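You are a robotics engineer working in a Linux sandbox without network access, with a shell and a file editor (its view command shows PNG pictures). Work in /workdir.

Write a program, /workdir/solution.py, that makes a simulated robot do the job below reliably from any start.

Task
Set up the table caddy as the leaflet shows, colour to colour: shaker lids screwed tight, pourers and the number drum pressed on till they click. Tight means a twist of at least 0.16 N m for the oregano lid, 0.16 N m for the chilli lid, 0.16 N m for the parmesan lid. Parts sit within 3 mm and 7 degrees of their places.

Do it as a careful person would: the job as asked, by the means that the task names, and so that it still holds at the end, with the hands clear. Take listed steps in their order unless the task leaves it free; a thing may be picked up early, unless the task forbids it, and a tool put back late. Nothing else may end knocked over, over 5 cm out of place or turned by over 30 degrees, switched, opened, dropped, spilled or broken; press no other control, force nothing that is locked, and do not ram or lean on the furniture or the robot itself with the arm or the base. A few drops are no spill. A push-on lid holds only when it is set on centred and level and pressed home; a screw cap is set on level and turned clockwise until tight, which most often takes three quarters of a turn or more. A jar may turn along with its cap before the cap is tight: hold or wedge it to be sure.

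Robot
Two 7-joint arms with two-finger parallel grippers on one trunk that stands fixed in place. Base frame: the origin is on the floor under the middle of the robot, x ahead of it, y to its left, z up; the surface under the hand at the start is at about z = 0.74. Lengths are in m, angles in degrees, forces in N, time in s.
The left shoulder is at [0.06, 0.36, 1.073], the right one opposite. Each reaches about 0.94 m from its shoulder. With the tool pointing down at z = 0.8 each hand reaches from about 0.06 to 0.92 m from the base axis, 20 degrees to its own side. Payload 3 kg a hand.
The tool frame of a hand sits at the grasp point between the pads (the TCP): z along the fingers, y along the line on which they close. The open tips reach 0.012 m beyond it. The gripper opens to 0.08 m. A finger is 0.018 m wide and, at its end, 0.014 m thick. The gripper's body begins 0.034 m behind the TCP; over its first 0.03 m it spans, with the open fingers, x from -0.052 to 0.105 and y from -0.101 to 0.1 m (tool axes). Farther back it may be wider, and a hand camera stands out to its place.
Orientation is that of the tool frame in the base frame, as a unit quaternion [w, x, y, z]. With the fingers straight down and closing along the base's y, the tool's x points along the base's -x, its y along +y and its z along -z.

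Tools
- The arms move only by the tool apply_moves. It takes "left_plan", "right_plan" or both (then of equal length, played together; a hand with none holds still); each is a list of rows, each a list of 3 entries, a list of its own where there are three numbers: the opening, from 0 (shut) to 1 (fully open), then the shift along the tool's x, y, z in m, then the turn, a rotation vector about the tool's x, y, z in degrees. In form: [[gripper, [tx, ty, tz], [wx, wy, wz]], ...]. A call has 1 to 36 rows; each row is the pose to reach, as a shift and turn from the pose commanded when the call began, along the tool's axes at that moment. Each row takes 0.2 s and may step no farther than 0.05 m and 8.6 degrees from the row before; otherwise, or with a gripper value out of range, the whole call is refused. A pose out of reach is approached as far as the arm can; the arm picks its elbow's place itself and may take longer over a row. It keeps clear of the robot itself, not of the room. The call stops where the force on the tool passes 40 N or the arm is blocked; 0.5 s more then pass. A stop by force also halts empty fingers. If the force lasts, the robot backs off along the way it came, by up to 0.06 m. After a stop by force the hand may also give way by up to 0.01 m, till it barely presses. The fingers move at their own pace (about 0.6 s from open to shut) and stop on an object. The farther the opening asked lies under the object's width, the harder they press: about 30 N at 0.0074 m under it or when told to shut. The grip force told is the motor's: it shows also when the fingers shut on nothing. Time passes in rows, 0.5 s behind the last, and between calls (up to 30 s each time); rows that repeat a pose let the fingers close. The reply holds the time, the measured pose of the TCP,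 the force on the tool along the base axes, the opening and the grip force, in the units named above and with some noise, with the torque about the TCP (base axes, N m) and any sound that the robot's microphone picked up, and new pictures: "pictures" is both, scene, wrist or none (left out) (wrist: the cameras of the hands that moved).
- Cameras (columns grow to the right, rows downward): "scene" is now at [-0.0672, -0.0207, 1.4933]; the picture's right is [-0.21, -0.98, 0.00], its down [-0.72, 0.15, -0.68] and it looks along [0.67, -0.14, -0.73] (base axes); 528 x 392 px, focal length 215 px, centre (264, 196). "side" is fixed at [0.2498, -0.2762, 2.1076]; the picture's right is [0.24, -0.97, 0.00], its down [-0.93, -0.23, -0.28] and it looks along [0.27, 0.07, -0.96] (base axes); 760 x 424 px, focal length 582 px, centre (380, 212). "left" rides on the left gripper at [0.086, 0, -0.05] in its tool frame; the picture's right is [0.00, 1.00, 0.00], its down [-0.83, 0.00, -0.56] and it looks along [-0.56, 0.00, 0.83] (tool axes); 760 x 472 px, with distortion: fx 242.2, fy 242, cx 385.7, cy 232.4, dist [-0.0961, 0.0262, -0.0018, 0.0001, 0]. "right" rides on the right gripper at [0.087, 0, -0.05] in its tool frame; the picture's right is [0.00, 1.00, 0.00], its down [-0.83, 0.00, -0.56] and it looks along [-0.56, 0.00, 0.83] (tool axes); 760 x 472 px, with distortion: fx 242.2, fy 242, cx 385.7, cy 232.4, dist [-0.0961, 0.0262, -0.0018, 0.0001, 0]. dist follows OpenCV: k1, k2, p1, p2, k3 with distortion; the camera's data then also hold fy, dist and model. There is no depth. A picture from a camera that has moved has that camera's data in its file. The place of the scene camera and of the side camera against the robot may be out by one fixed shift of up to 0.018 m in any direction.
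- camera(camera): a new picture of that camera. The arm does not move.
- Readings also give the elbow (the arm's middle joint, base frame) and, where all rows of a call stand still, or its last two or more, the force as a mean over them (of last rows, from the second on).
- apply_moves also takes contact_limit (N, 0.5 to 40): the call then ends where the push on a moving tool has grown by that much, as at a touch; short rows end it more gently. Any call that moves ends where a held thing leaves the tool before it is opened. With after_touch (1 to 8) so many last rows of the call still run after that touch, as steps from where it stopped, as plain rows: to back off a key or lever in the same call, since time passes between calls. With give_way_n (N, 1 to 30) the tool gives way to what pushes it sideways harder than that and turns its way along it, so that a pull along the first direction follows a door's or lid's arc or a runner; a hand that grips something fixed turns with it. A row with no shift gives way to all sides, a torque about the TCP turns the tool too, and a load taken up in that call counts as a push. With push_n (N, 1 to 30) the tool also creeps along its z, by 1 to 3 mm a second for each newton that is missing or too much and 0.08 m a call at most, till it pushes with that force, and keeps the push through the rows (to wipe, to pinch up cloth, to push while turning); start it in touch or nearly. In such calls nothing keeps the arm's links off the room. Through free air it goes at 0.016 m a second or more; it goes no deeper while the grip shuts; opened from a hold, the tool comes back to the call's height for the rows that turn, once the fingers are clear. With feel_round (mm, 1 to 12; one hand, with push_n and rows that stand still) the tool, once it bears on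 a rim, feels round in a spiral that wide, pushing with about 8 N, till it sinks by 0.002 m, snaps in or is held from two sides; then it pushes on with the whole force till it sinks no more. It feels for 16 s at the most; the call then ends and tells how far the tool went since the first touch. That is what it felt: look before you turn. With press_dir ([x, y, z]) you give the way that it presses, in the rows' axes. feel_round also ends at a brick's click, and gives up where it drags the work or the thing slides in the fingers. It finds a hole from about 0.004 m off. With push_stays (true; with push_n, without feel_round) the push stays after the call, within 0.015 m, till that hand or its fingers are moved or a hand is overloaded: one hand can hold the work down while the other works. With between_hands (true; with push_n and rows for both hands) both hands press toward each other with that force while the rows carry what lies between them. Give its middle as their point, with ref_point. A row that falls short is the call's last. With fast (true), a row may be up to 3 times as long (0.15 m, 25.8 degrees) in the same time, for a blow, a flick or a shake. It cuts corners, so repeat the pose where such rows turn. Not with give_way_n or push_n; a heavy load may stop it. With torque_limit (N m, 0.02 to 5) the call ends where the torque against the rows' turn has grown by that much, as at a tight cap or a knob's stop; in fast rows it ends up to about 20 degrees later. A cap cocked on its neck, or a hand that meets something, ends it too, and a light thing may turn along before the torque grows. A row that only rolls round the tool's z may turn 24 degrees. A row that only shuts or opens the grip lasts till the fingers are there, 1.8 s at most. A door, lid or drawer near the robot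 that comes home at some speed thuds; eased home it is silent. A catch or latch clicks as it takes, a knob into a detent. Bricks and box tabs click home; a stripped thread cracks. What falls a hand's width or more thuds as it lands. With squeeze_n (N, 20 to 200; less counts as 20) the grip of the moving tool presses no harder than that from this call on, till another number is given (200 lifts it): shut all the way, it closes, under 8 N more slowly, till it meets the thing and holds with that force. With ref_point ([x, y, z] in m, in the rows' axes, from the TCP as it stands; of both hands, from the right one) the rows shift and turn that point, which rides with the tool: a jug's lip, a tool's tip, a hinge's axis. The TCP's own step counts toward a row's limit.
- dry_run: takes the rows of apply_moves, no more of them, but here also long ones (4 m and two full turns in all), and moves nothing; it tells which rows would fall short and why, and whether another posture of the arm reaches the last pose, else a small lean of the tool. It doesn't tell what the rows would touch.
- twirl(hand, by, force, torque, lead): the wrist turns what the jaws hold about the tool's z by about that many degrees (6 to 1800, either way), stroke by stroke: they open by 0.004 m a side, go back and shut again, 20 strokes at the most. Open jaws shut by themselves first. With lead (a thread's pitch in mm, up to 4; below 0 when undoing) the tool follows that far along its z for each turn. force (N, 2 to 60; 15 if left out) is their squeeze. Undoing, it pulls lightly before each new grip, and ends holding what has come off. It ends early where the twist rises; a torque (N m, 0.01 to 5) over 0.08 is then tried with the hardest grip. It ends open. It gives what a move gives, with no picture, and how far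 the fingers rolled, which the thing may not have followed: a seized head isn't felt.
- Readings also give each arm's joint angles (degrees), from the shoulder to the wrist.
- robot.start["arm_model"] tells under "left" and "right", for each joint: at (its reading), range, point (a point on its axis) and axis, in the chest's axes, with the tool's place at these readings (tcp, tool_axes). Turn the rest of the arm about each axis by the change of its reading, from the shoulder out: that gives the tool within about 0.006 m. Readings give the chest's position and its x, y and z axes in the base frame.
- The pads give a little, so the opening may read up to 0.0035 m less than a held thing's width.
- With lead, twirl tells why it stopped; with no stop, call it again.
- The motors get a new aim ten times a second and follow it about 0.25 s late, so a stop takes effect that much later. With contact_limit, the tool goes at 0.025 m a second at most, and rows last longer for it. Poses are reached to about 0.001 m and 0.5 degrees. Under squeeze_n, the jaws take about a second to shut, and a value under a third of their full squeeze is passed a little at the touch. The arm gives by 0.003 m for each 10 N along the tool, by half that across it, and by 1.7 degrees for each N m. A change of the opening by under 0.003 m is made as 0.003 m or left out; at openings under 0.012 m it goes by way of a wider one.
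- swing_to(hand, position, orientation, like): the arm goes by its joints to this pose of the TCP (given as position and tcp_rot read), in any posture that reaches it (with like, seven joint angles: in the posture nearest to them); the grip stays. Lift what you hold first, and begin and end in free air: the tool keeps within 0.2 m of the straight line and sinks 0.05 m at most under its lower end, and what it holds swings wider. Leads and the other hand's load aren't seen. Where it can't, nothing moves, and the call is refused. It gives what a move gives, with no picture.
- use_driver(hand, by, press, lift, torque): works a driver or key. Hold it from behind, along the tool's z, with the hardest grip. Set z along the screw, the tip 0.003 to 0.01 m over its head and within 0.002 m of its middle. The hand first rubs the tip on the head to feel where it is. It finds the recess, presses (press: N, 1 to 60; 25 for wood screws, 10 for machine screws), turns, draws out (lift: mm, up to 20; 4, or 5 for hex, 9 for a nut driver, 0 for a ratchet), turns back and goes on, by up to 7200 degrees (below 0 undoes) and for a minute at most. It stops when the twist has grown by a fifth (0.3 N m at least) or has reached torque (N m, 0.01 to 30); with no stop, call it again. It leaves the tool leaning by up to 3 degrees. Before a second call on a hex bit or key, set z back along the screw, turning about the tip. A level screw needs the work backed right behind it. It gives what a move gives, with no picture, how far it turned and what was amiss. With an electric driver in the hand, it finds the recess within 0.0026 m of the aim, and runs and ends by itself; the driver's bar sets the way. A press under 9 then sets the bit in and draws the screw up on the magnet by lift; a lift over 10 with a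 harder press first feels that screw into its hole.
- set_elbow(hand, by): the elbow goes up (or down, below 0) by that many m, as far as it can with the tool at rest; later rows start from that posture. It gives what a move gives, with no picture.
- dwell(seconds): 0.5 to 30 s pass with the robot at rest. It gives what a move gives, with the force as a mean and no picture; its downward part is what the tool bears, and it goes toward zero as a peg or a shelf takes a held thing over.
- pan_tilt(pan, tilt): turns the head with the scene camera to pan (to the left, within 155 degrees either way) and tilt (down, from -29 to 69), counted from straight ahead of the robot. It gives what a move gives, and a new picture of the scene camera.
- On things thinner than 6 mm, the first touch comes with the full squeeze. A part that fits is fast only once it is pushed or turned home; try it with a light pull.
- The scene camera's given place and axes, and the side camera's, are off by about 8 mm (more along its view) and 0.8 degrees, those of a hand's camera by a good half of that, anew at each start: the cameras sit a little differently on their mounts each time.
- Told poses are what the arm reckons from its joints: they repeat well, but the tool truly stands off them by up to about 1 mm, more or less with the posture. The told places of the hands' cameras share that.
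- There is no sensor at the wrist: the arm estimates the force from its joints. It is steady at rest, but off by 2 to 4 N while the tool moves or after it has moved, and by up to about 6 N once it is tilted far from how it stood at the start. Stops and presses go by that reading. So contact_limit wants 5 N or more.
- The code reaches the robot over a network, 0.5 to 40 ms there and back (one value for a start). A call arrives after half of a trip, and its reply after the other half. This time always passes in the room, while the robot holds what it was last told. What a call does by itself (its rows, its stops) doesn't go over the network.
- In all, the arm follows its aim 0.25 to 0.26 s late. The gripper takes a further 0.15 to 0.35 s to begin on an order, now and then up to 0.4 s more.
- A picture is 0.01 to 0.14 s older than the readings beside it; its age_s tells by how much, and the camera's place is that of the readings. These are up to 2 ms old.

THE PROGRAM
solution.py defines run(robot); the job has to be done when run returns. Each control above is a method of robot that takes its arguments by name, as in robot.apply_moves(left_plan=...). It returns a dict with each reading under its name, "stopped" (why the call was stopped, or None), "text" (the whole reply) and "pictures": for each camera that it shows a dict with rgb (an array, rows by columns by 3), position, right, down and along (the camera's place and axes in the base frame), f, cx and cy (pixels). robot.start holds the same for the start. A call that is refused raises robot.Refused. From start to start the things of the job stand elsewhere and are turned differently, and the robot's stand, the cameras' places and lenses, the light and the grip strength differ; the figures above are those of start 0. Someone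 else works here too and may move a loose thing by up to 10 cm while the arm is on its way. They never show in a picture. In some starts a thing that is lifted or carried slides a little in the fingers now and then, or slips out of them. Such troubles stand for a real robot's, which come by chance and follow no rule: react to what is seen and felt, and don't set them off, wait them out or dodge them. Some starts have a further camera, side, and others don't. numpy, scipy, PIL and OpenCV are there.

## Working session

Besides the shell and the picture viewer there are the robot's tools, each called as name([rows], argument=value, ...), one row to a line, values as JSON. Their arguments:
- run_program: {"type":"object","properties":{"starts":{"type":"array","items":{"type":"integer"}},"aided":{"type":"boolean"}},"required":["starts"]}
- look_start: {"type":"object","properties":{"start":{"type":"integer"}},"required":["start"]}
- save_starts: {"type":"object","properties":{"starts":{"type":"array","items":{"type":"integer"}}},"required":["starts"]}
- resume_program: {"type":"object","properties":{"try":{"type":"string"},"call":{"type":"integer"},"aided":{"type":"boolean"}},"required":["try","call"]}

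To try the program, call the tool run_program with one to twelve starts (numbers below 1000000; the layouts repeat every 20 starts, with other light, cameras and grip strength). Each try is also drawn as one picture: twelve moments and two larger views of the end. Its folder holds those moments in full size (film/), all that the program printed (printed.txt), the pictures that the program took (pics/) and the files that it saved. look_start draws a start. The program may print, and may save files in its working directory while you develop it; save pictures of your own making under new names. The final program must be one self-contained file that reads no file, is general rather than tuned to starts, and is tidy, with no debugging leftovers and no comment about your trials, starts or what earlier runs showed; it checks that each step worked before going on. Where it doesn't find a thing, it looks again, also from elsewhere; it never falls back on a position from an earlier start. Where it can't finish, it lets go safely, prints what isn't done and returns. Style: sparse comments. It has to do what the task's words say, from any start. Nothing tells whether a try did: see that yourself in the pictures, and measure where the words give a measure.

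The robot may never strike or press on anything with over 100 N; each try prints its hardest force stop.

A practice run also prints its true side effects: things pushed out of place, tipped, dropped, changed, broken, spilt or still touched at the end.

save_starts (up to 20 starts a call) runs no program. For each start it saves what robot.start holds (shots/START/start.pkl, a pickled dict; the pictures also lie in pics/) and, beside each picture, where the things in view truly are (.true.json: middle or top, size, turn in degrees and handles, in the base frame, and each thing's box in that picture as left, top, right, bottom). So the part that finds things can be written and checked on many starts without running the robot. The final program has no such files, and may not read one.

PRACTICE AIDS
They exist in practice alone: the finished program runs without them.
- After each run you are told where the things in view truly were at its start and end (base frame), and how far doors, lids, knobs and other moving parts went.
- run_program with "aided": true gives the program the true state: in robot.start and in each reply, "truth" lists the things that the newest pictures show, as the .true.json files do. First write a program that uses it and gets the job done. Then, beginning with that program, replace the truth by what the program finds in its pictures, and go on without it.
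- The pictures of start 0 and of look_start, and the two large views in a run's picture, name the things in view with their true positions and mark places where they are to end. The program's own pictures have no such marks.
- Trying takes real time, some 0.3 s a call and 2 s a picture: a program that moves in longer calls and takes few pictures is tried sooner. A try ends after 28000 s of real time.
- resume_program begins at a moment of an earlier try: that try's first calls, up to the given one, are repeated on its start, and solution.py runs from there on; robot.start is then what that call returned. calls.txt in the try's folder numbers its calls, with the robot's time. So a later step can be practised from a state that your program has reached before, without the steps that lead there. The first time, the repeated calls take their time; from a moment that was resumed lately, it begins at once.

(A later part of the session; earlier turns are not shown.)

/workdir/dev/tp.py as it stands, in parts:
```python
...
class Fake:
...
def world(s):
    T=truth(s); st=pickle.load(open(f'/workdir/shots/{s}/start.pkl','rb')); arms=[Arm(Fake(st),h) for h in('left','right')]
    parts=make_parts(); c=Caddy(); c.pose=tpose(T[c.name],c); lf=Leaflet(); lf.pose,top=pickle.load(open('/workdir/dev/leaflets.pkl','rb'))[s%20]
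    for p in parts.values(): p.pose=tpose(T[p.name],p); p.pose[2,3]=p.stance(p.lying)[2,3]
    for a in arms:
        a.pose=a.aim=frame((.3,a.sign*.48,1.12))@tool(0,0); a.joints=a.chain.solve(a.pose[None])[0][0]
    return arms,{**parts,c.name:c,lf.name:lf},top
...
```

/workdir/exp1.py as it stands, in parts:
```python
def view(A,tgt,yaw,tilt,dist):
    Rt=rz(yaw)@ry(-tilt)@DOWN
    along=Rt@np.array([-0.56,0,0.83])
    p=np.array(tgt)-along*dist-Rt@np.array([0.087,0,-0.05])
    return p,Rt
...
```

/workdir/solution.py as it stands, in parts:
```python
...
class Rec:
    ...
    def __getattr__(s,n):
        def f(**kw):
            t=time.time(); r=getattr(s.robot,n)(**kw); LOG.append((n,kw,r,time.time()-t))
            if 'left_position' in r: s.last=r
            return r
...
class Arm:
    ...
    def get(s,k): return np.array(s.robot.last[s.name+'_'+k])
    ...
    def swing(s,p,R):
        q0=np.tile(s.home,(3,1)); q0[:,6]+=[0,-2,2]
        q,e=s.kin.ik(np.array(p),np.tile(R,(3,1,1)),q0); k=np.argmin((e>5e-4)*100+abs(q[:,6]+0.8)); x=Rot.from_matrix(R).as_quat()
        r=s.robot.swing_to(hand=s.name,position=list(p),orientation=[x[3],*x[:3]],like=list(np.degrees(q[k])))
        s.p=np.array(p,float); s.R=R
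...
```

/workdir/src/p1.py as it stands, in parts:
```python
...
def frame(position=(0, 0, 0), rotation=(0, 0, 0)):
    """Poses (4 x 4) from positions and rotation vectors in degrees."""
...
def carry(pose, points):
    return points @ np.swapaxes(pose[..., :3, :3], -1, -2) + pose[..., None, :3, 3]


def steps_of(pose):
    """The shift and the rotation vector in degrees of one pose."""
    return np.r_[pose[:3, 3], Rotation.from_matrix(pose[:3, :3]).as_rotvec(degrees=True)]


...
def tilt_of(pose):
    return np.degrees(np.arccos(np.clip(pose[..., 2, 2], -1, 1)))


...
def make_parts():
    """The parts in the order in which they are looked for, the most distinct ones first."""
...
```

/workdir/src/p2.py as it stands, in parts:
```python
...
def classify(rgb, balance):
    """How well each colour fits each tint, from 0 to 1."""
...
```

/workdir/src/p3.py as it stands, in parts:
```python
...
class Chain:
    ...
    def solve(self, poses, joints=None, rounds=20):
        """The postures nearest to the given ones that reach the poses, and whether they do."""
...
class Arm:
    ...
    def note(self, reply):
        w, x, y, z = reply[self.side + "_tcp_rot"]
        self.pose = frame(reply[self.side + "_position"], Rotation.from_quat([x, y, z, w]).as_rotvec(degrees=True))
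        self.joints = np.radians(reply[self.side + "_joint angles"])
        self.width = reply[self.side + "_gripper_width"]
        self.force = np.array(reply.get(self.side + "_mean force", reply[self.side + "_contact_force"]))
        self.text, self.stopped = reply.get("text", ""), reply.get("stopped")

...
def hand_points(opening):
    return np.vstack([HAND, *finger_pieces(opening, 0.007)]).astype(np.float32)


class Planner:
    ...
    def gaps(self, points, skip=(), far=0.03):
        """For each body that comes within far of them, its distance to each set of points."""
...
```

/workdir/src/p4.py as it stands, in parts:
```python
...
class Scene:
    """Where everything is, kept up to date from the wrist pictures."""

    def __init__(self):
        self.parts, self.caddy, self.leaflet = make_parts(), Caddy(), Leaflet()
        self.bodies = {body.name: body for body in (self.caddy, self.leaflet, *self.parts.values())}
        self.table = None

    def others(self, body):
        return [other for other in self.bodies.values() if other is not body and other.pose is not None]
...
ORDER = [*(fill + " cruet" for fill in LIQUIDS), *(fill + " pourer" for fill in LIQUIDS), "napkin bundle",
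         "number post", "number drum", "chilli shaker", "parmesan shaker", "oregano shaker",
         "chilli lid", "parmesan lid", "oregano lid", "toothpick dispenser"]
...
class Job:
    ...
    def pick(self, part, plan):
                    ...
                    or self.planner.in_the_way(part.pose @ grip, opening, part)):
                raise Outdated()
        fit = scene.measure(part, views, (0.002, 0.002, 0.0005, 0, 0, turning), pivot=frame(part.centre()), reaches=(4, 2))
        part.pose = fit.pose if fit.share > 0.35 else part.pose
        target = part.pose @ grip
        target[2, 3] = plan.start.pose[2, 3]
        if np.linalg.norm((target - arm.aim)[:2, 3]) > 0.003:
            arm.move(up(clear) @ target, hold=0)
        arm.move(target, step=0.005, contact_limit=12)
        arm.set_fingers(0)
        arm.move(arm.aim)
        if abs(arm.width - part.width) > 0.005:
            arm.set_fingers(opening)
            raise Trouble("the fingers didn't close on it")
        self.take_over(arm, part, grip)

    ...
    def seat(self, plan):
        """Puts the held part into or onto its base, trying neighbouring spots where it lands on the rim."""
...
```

```bash
cd /workdir; cat > dev/harness.py <<'E'


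# ================= dev harness =================
import pickle, time, traceback, os
np.set_printoptions(precision=1, suppress=True, linewidth=220)
H = dict(log=[], looks=[], truth={}, n=0, t=0, job=None, phase='')


def say(*a):
    print(f"[{H['n']} {H['t']:.0f}s]", *a, flush=True)


class Rec:
    def __init__(s, robot):
        s.__dict__.update(robot=robot, start=robot.start, Refused=robot.Refused)
        for t in robot.start.get('truth', []): H['truth'][t['name']] = t

    def __getattr__(s, n):
        if n.startswith('__'): raise AttributeError(n)
        def f(**kw):
            H['n'] += 1
            try: r = getattr(s.robot, n)(**kw)
            except s.Refused as e:
                say('REFUSED', n, e); H['n'] -= 1; raise
            H['t'] = r.get('time_s', H['t'])
            for t in r.get('truth', []): H['truth'][t['name']] = dict(t, n=H['n'])
            H['log'].append((H['n'], n, kw, {k: v for k, v in r.items() if k != 'pictures'}))
            if n != 'camera':
                extra = [l for l in r['text'].split('\n') if not l.startswith(('left_', 'right_', 'chest', 'head', 'time_s', 'left joints', 'right joints', 'pictures')) and 'changed by as much' not in l]
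                if extra: say('   >', n, ' | '.join(extra)[:260])
            return r
        return f


def terr(body, pose=None):
    t = H['truth'].get(body.name)
    pose = body.pose if pose is None else pose
    if not t or pose is None: return '?'
    d = (carry(pose, np.array([[0, 0, body.height / 2]]))[0] - t['centre']) * 1e3
    return f"{d} tilt {tilt_of(pose):.1f}/{t['tilt']}" + ('' if H['n'] - t.get('n', 0) < 2 else ' (old)')


def wrap(cls, name, before=None, after=None):
    old = getattr(cls, name)
    def new(self, *a, **k):
        if before: before(self, *a, **k)
        r = old(self, *a, **k)
        if after: after(self, r, *a, **k)
        return r
    setattr(cls, name, new)


def snap(arm, view):
    sc = H['job'].scene
    H['looks'].append(dict(n=H['n'], side=arm.side, hand=view.hand.copy(), opening=view.opening, mount=arm.camera.mount.copy(), phase=H['phase'],
        balance=arm.camera.balance, poses={k: None if b.pose is None else b.pose.copy() for k, b in sc.bodies.items()}, load=arm.load and arm.load.name, grasp=arm.grasp,
        placed=[k for k, b in sc.bodies.items() if b.placed], truth=dict(H['truth']), table=sc.table))


def phase(label):
    def f(self, *a, **k): H['phase'] = label
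    return f


def lean_of(p): return np.degrees(np.arctan2(-p[2, 0], -p[2, 2]))
def head_of(p): return np.degrees(np.arctan2(-p[0, 1], p[1, 1]))


def checkpoint(job, part):
    say('=====', part.name)
    keep = [(a.robot, a.camera.palette) for a in job.arms]
    for a in job.arms: a.robot = a.camera.palette = None
    try:
        import io
        class P(pickle.Pickler):
            def persistent_id(s, o): return o.__name__ if isinstance(o, type) and globals().get(o.__name__) is o and o.__module__ == Job.__module__ else None
        with open(f"state_{H['n']}.pkl", 'wb') as f: P(f).dump(job)
    except Exception as e: say('no checkpoint', e)
    for a, k in zip(job.arms, keep): a.robot, a.camera.palette = k


def restore(path, robot):
    class U(pickle.Unpickler):
        def persistent_load(s, n): return globals()[n]
    job = U(open(path, 'rb')).load()
    cube = np.stack(np.meshgrid(*[np.arange(64) * 4 + 1.5] * 3, indexing="ij"), -1).reshape(-1, 3)
    for a in job.arms:
        a.robot = robot; a.camera.palette = (255 * classify(cube, a.camera.balance)).astype(np.uint8)
    fresh = make_parts()
    for k, p in job.scene.parts.items():
        keep = {x: getattr(p, x) for x in ('pose', 'placed', 'on') if hasattr(p, x)}
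        p.__dict__.update(fresh[k].__dict__); p.__dict__.update(keep)
    return job


def after_lower(job, h, arm, target, *a, **k):
    p = arm.load; T = H['truth']; s = ''
    if p and p.name in T and p.base in T:
        b = T[p.base]; g = carry(frame(b['centre'], (0, 0, b['yaw'])), p.seat[None, :3, 3])[0]
        d = (np.array(T[p.name]['centre']) - g) * 1e3; y = target[:3, 1]
        s = f"true off x {d @ np.cross((0, 0, 1), y):.1f} y {d @ y:.1f} z {T[p.name]['centre'][2]} tilt {T[p.name]['tilt']}"
    say(f'  lower h={h * 1e3:.1f}', 'stop' if arm.stopped else 'free', 'dev', (arm.pose - target)[:2, 3] * 1e3, 'F', arm.force, s)


def instrument():
    wrap(Arm, 'look', after=lambda arm, v: snap(arm, v))
    wrap(Job, 'install', before=checkpoint)
    wrap(Job, 'survey', after=lambda j, r: say('survey', '; '.join(f"{''.join(w[:2] for w in k.split())} {terr(b).split(' tilt')[0]}" for k, b in j.scene.bodies.items())))
    wrap(Job, 'hunt', before=lambda j, p: (say('HUNT', p.name), phase('hunt')(j)), after=lambda j, r, p: say(' hunted', terr(p)))
    wrap(Job, 'pick', before=lambda j, p, pl: (phase('pick ' + p.name)(j), say(f' pick {p.name} {pl.arm.side} cost {pl.cost:.1f} lean {lean_of(pl.start.pose):.0f}>{lean_of(pl.end.pose):.0f} head {head_of(pl.start.pose):.0f}>{head_of(pl.end.pose):.0f}')))
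    wrap(Job, 'take_over', before=lambda j, a, p, g: (phase('closed ' + p.name)(j), say(f'  closed w={a.width}', terr(p))), after=lambda j, r, a, p, g: say('  grasp', terr(p, a.pose @ a.grasp), f'seen {a.seen.share:.2f}/{a.seen.traced}', steps_of(a.seen.pose @ inverse(a.grasp)) * ([1e3] * 3 + [1] * 3)))
    wrap(Job, 'seat', before=lambda j, pl: phase('seat ' + pl.arm.load.name)(j))
    wrap(Job, 'set_down', before=lambda j, pl, *a: (phase('down ' + pl.arm.load.name)(j), say('  set down')))
    wrap(Job, 'screw', before=lambda j, p: phase('screw ' + p.name)(j), after=lambda j, r, p: say('  screwed', H['truth'].get(p.name, {}).get('centre')))
    wrap(Scene, 'load_in_view', after=lambda s, f, a, v, g, r: a.seen is not None and H['phase'][:6] != 'closed' and say(f'   load {f.share:.2f}/{f.traced}', steps_of(f.pose @ inverse(a.seen.pose)) * ([1e3] * 3 + [1] * 3), terr(a.load, v.hand @ a.grasp)))
    wrap(Scene, 'measure', after=lambda s, f, b, v, *a, **k: H['phase'][:4] in ('seat', 'scre') and all(b is not x.load for x in H['job'].arms) and say(f'   {b.kind} {f.share:.2f}/{f.traced} moved', (f.pose - b.pose)[:3, 3] * 1e3, terr(b, f.pose)))
    wrap(Job, 'lower', after=after_lower)
    wrap(Job, 'press', after=lambda j, r, a, *x: say('  press', r, a.force, H['truth'].get(a.load.name, {}).get('centre'), 'est', terr(a.load, a.pose @ a.grasp)))
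    wrap(Arm, 'follow', after=lambda a, r, *x, **k: 'push_n' in k and H['phase'][:4] == 'scre' and say('   stroke z', a.pose[2, 3], a.force, [(t['centre'], t['yaw']) for t in (H['truth'].get(H['phase'][6:]), H['truth'].get(H['phase'][6:-3] + 'shaker')) if t]))
    wrap(Job, 'release', after=lambda j, r, a, *x: say('  released'))
    old = Job.__init__
    def init(self, robot):
        old(self, robot); H['job'] = self
        if RESUME:
            self.__dict__.update(restore(RESUME, robot).__dict__)
            self.survey = lambda: None
            install = self.install
            self.install = lambda p: None if p.name in self.done else install(p)
    Job.__init__ = init


real_run = run


def run(robot):
    instrument(); t0 = time.process_time()
    if RESUME: H['n'] = int(RESUME.split('_')[-1][:-4])
    try: real_run(Rec(robot))
    except Exception: traceback.print_exc(file=__import__('sys').stdout)
    finally:
        say('cpu', round(time.process_time() - t0))
        pickle.dump(dict(log=H['log'], looks=H['looks']), open('log.pkl', 'wb'))
E
cat > dev/build.py <<'E'
import sys
src=''.join(open(f'/workdir/src/p{i}.py').read() for i in (1,2,3,4))
if len(sys.argv)>1 and sys.argv[1]=='final': open('/workdir/solution.py','w').write(src)
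else:
    resume=sys.argv[2] if len(sys.argv)>2 and sys.argv[2]!='-' else None
    extra=sys.argv[3] if len(sys.argv)>3 else ''
    open('/workdir/solution.py','w').write(src+open('/workdir/dev/harness.py').read()+f'\nRESUME = {resume!r}\n'+extra+'\n')
E
cat > dev/mock.py <<'E'
exec(open('/workdir/dev/tp.py').read()); exec(open('/workdir/src/p4.py').read())
class Mock:
    class Refused(Exception): pass
    def __init__(s,st):
        s.start=st; s.t=0; s.calls=0; s.pics=0; s.a={h:Arm(Fake(st),h) for h in('left','right')}; s.worst=(1,None); s.job=None
    def reply(s,stop=None,text=''):
        s.calls+=1; r={'stopped':stop,'text':text,'time_s':s.t}
        for h,a in s.a.items():
            x,y,z,w=Rotation.from_matrix(a.pose[:3,:3]).as_quat()
            r.update({h+'_position':a.pose[:3,3].tolist(),h+'_tcp_rot':[w,x,y,z],h+'_joint angles':np.degrees(a.joints),h+'_gripper_width':a.width,h+'_contact_force':[0,0,0]})
        return r
    def apply_moves(s,left_plan=None,right_plan=None,**o):
        h='left' if left_plan else 'right'; a=s.a[h]; rows=left_plan or right_plan; p0=a.pose; prev=np.eye(4); assert len(rows)<=36; k=3 if o.get('fast') else 1; text='click' if 'push_n' in o else ''
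        me=next(x for x in s.job.arms if x.side==h)
        for g,t,w in rows:
            assert 0<=g<=1
            f=frame(t,w); d=steps_of(inverse(prev)@f); assert np.linalg.norm(d[:3])<=.05*k and np.linalg.norm(d[3:])<=8.6*k,d; prev=f
            a.pose=p0@f; q,ok=a.chain.solve(a.pose[None],a.joints[None]); a.joints=q[0]; s.t+=max(.2,np.linalg.norm(d[:3])/.025*('contact_limit' in o))
            if not ok[0]: print('  unreachable row',s.cur.name,np.degrees(q[0]).round())
            w=max(g*.08,s.cur.width if g==0 else 0)
            if abs(w-a.width)>.001: s.t+=.8
            a.width=w
            if s.cur:
                gap=s.job.planner.gaps(carry(a.pose[None],hand_points(a.width)),[s.cur,me.load])
                for b,v in gap.items():
                    if v[0]<s.worst[0] and b.name!=s.cur.base: s.worst=(float(v[0].round(4)),s.cur.name,b.name)
        s.t+=.5
        return s.reply(text=text)
    def swing_to(s,hand,position,orientation,like):
        a=s.a[hand]; w,x,y,z=orientation; a.pose=frame(position,Rotation.from_quat([x,y,z,w]).as_rotvec(degrees=True)); a.joints=np.radians(like); s.t+=2; return s.reply()
    def camera(s,camera): s.pics+=1; return {'pictures':s.start['pictures']}
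def align(body,pose,views,sigma,**k): return Fit(pose.copy(),100,1,None)
class View:
    def __init__(s,camera,picture,position,opening): s.hand=M.a['left' if picture is M.start['pictures']['left'] else 'right'].pose.copy(); s.pose=s.hand@camera.mount
Scene.mask=lambda *a: None; Scene.confirm=lambda *a: True; Scene.confirm_neighbours=lambda *a: None
def survey(j):
    arms,B,top=world(S); j.scene.table=top
    for k,b in j.scene.bodies.items(): b.pose=B[k].pose
    j.arms[1].swing(j.arms[1].rest)
Job.survey=survey
old=Job.pick
def pick(j,p,pl): M.cur=p; M.picks+=1; old(j,p,pl)
Job.pick=pick
if __name__=='__main__':
  for S in map(int,sys.argv[1:]):
    M=Mock(pickle.load(open(f'/workdir/shots/{S}/start.pkl','rb'))); M.cur=None; M.picks=0; t0=time.time()
    j=M.job=Job(M); j.run(); print(S,'missing',[n for n in ORDER if n not in j.done],f'{M.t:.0f}s calls {M.calls} pics {M.pics} picks {M.picks} worst',M.worst,f'cpu {time.time()-t0:.0f}',flush=True)
E
(python3 dev/mock.py 0 1 2 3 4 5 6 7 8 9 > /tmp/o1 2>&1 &  python3 dev/mock.py 10 11 12 13 14 15 16 17 18 19 > /tmp/o2 2>&1; wait); cat /tmp/o1 /tmp/o2 | cut -c1-220 | uniq -c | head -70
```

```text
      1 0 missing [] 528s calls 320 pics 73 picks 14 worst (0.0024999999441206455, 'napkin bundle', 'vinegar pourer') cpu 7
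      1 1 missing [] 534s calls 332 pics 77 picks 15 worst (0.0024999999441206455, 'napkin bundle', 'vinegar pourer') cpu 7
      1 2 missing [] 545s calls 335 pics 77 picks 15 worst (0.0024999999441206455, 'napkin bundle', 'oil pourer') cpu 10
      1 3 missing [] 529s calls 324 pics 73 picks 14 worst (0.0024999999441206455, 'napkin bundle', 'vinegar pourer') cpu 7
      1 4 missing [] 540s calls 326 pics 73 picks 14 worst (0.0024999999441206455, 'napkin bundle', 'oil pourer') cpu 7
      1 5 missing [] 525s calls 321 pics 73 picks 14 worst (0.0024999999441206455, 'napkin bundle', 'vinegar pourer') cpu 6
      1 6 missing [] 529s calls 326 pics 73 picks 14 worst (0.0024999999441206455, 'napkin bundle', 'vinegar pourer') cpu 6
      1 7 missing [] 512s calls 316 pics 73 picks 14 worst (0.0024999999441206455, 'napkin bundle', 'vinegar pourer') cpu 8
      8 oregano shaker: no clear route
      1 8 missing ['oregano shaker', 'oregano lid'] 462s calls 292 pics 66 picks 21 worst (0.0, 'vinegar pourer', 'table caddy') cpu 16
      1 9 missing [] 535s calls 327 pics 73 picks 14 worst (0.002400000113993883, 'chilli lid', 'number drum') cpu 6
      1 10 missing [] 531s calls 327 pics 77 picks 15 worst (0.0024999999441206455, 'napkin bundle', 'vinegar pourer') cpu 7
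      1 chilli lid: no room to turn it
      1   unreachable row parmesan lid [  12.   65.   20.   33.   -3.   97. -132.]
      1   unreachable row parmesan lid [  12.   65.   19.   33.   -3.   97. -132.]
      2   unreachable row parmesan lid [  12.   65.   19.   33.   -2.   97. -133.]
      1   unreachable row parmesan lid [  12.   65.   18.   33.   -2.   97. -133.]
      1   unreachable row parmesan lid [  12.   65.   18.   33.   -1.   97. -133.]
      1   unreachable row parmesan lid [  12.   64.   18.   33.   -1.   98. -133.]
      2   unreachable row parmesan lid [  13.   64.   17.   33.   -1.   98. -133.]
      1   unreachable row parmesan lid [  13.   65.   17.   33.   -1.   97. -133.]
      1   unreachable row parmesan lid [  13.   64.   17.   33.   -1.   98. -133.]
      2   unreachable row parmesan lid [  13.   64.   16.   33.   -0.   98. -133.]
      1   unreachable row parmesan lid [  13.   65.   17.   33.   -0.   97. -133.]
      1   unreachable row parmesan lid [  13.   64.   16.   33.   -0.   98. -133.]
      2   unreachable row parmesan lid [  13.   64.   16.   33.    0.   98. -133.]
      1   unreachable row parmesan lid [  13.   64.   16.   33.   -0.   97. -133.]
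      1   unreachable row parmesan lid [  13.   64.   16.   33.   -0.   98. -133.]
      3   unreachable row parmesan lid [  13.   64.   16.   33.    0.   98. -133.]
      2   unreachable row parmesan lid [  13.   65.   16.   33.   -0.   97. -133.]
      1   unreachable row parmesan lid [  13.   64.   16.   33.    0.   98. -133.]
      3   unreachable row parmesan lid [  13.   63.   16.   33.    0.   98. -133.]
      2   unreachable row parmesan lid [  13.   64.   16.   33.   -0.   97. -133.]
      2   unreachable row parmesan lid [  13.   64.   16.   33.    0.   98. -133.]
      3   unreachable row parmesan lid [  13.   63.   16.   33.    0.   98. -133.]
      1   unreachable row parmesan lid [  13.   64.   16.   33.   -0.   98. -133.]
      2   unreachable row parmesan lid [  13.   64.   16.   33.    0.   98. -133.]
      3   unreachable row parmesan lid [  13.   63.   16.   33.    0.   99. -133.]
      1   unreachable row parmesan lid [  13.   64.   16.   33.   -0.   98. -133.]
      2   unreachable row parmesan lid [  13.   64.   16.   33.    0.   98. -133.]
      1   unreachable row parmesan lid [  13.   63.   16.   33.    0.   98. -133.]
      3   unreachable row parmesan lid [  13.   63.   16.   33.    0.   99. -133.]
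      1   unreachable row parmesan lid [  13.   64.   16.   33.   -0.   98. -133.]
      1   unreachable row parmesan lid [  13.   64.   16.   33.    0.   98. -133.]
      1   unreachable row parmesan lid [  13.   63.   16.   33.    0.   98. -133.]
      3   unreachable row parmesan lid [  13.   62.   16.   33.    0.   99. -133.]
      2   unreachable row parmesan lid [  13.   63.   16.   33.    0.   98. -133.]
      2   unreachable row parmesan lid [  13.   63.   16.   33.    0.   99. -133.]
      3   unreachable row parmesan lid [  13.   62.   16.   33.    0.   99. -133.]
      2   unreachable row parmesan lid [  13.   63.   16.   33.    0.   98. -133.]
      1   unreachable row parmesan lid [  13.   63.   16.   33.    0.   99. -133.]
      3   unreachable row parmesan lid [  13.   62.   16.   33.    0.   99. -133.]
      3   unreachable row parmesan lid [  13.   63.   16.   33.    0.   99. -133.]
      1   unreachable row parmesan lid [  13.   62.   16.   33.    0.   99. -133.]
      3   unreachable row parmesan lid [  13.   62.   16.   33.    0.  100. -133.]
      2   unreachable row parmesan lid [  13.   63.   16.   33.    0.   99. -133.]
      1   unreachable row parmesan lid [  13.   62.   16.   33.    0.   99. -133.]
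      3   unreachable row parmesan lid [  13.   62.   16.   33.    0.  100. -132.]
      2   unreachable row parmesan lid [  13.   63.   16.   33.    0.   99. -133.]
      1   unreachable row parmesan lid [  13.   62.   16.   33.    0.   99. -133.]
      1   unreachable row parmesan lid [  13.   62.   16.   33.    0.  100. -133.]
      3   unreachable row parmesan lid [  13.   61.   16.   33.    0.  100. -132.]
      2   unreachable row parmesan lid [  13.   62.   16.   33.    0.   99. -133.]
      1   unreachable row parmesan lid [  13.   62.   16.   33.    0.  100. -133.]
      3   unreachable row parmesan lid [  13.   61.   16.   33.    0.  100. -132.]
      2   unreachable row parmesan lid [  13.   62.   16.   33.    0.   99. -133.]
      1   unreachable row parmesan lid [  13.   62.   16.   33.    0.  100. -133.]
      4   unreachable row parmesan lid [  13.   61.   16.   33.    0.  100. -132.]
      2   unreachable row parmesan lid [  13.   62.   16.   33.    0.   99. -133.]
      4   unreachable row parmesan lid [  13.   61.   16.   33.    0.  100. -132.]
```

```bash
cd /workdir; grep -v unreach /tmp/o2 | cut -c1-200 | uniq -c | tail -14; python3 dev/build.py dev
```

```text
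      1 10 missing [] 531s calls 327 pics 77 picks 15 worst (0.0024999999441206455, 'napkin bundle', 'vinegar pourer') cpu 7
      1 chilli lid: no room to turn it
      1 11 missing ['chilli lid'] 679s calls 458 pics 84 picks 17 worst (0.0017999999690800905, 'chilli shaker', 'oil pourer') cpu 14
      1 12 missing [] 545s calls 331 pics 73 picks 14 worst (-0.0005000000237487257, 'parmesan shaker', 'chilli shaker') cpu 8
      8 vinegar cruet: no clear route
      1 13 missing ['vinegar cruet', 'vinegar pourer'] 493s calls 297 pics 67 picks 21 worst (0.008899999782443047, 'parmesan lid', 'chilli lid') cpu 14
      1 14 missing [] 534s calls 325 pics 73 picks 14 worst (0.0024999999441206455, 'napkin bundle', 'vinegar pourer') cpu 6
      1 15 missing [] 550s calls 338 pics 77 picks 15 worst (0.0024999999441206455, 'napkin bundle', 'vinegar pourer') cpu 9
      1 parmesan lid: no room to turn it
      1 16 missing ['parmesan lid'] 699s calls 470 pics 88 picks 18 worst (0.0017999999690800905, 'parmesan shaker', 'vinegar pourer') cpu 12
      1 17 missing [] 548s calls 331 pics 73 picks 14 worst (0.0024999999441206455, 'napkin bundle', 'vinegar pourer') cpu 7
      1 18 missing [] 539s calls 329 pics 77 picks 15 worst (0.0024999999441206455, 'napkin bundle', 'oil pourer') cpu 9
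      1 19 missing [] 516s calls 314 pics 73 picks 14 worst (0.0024999999441206455, 'napkin bundle', 'oil pourer') cpu 6
```

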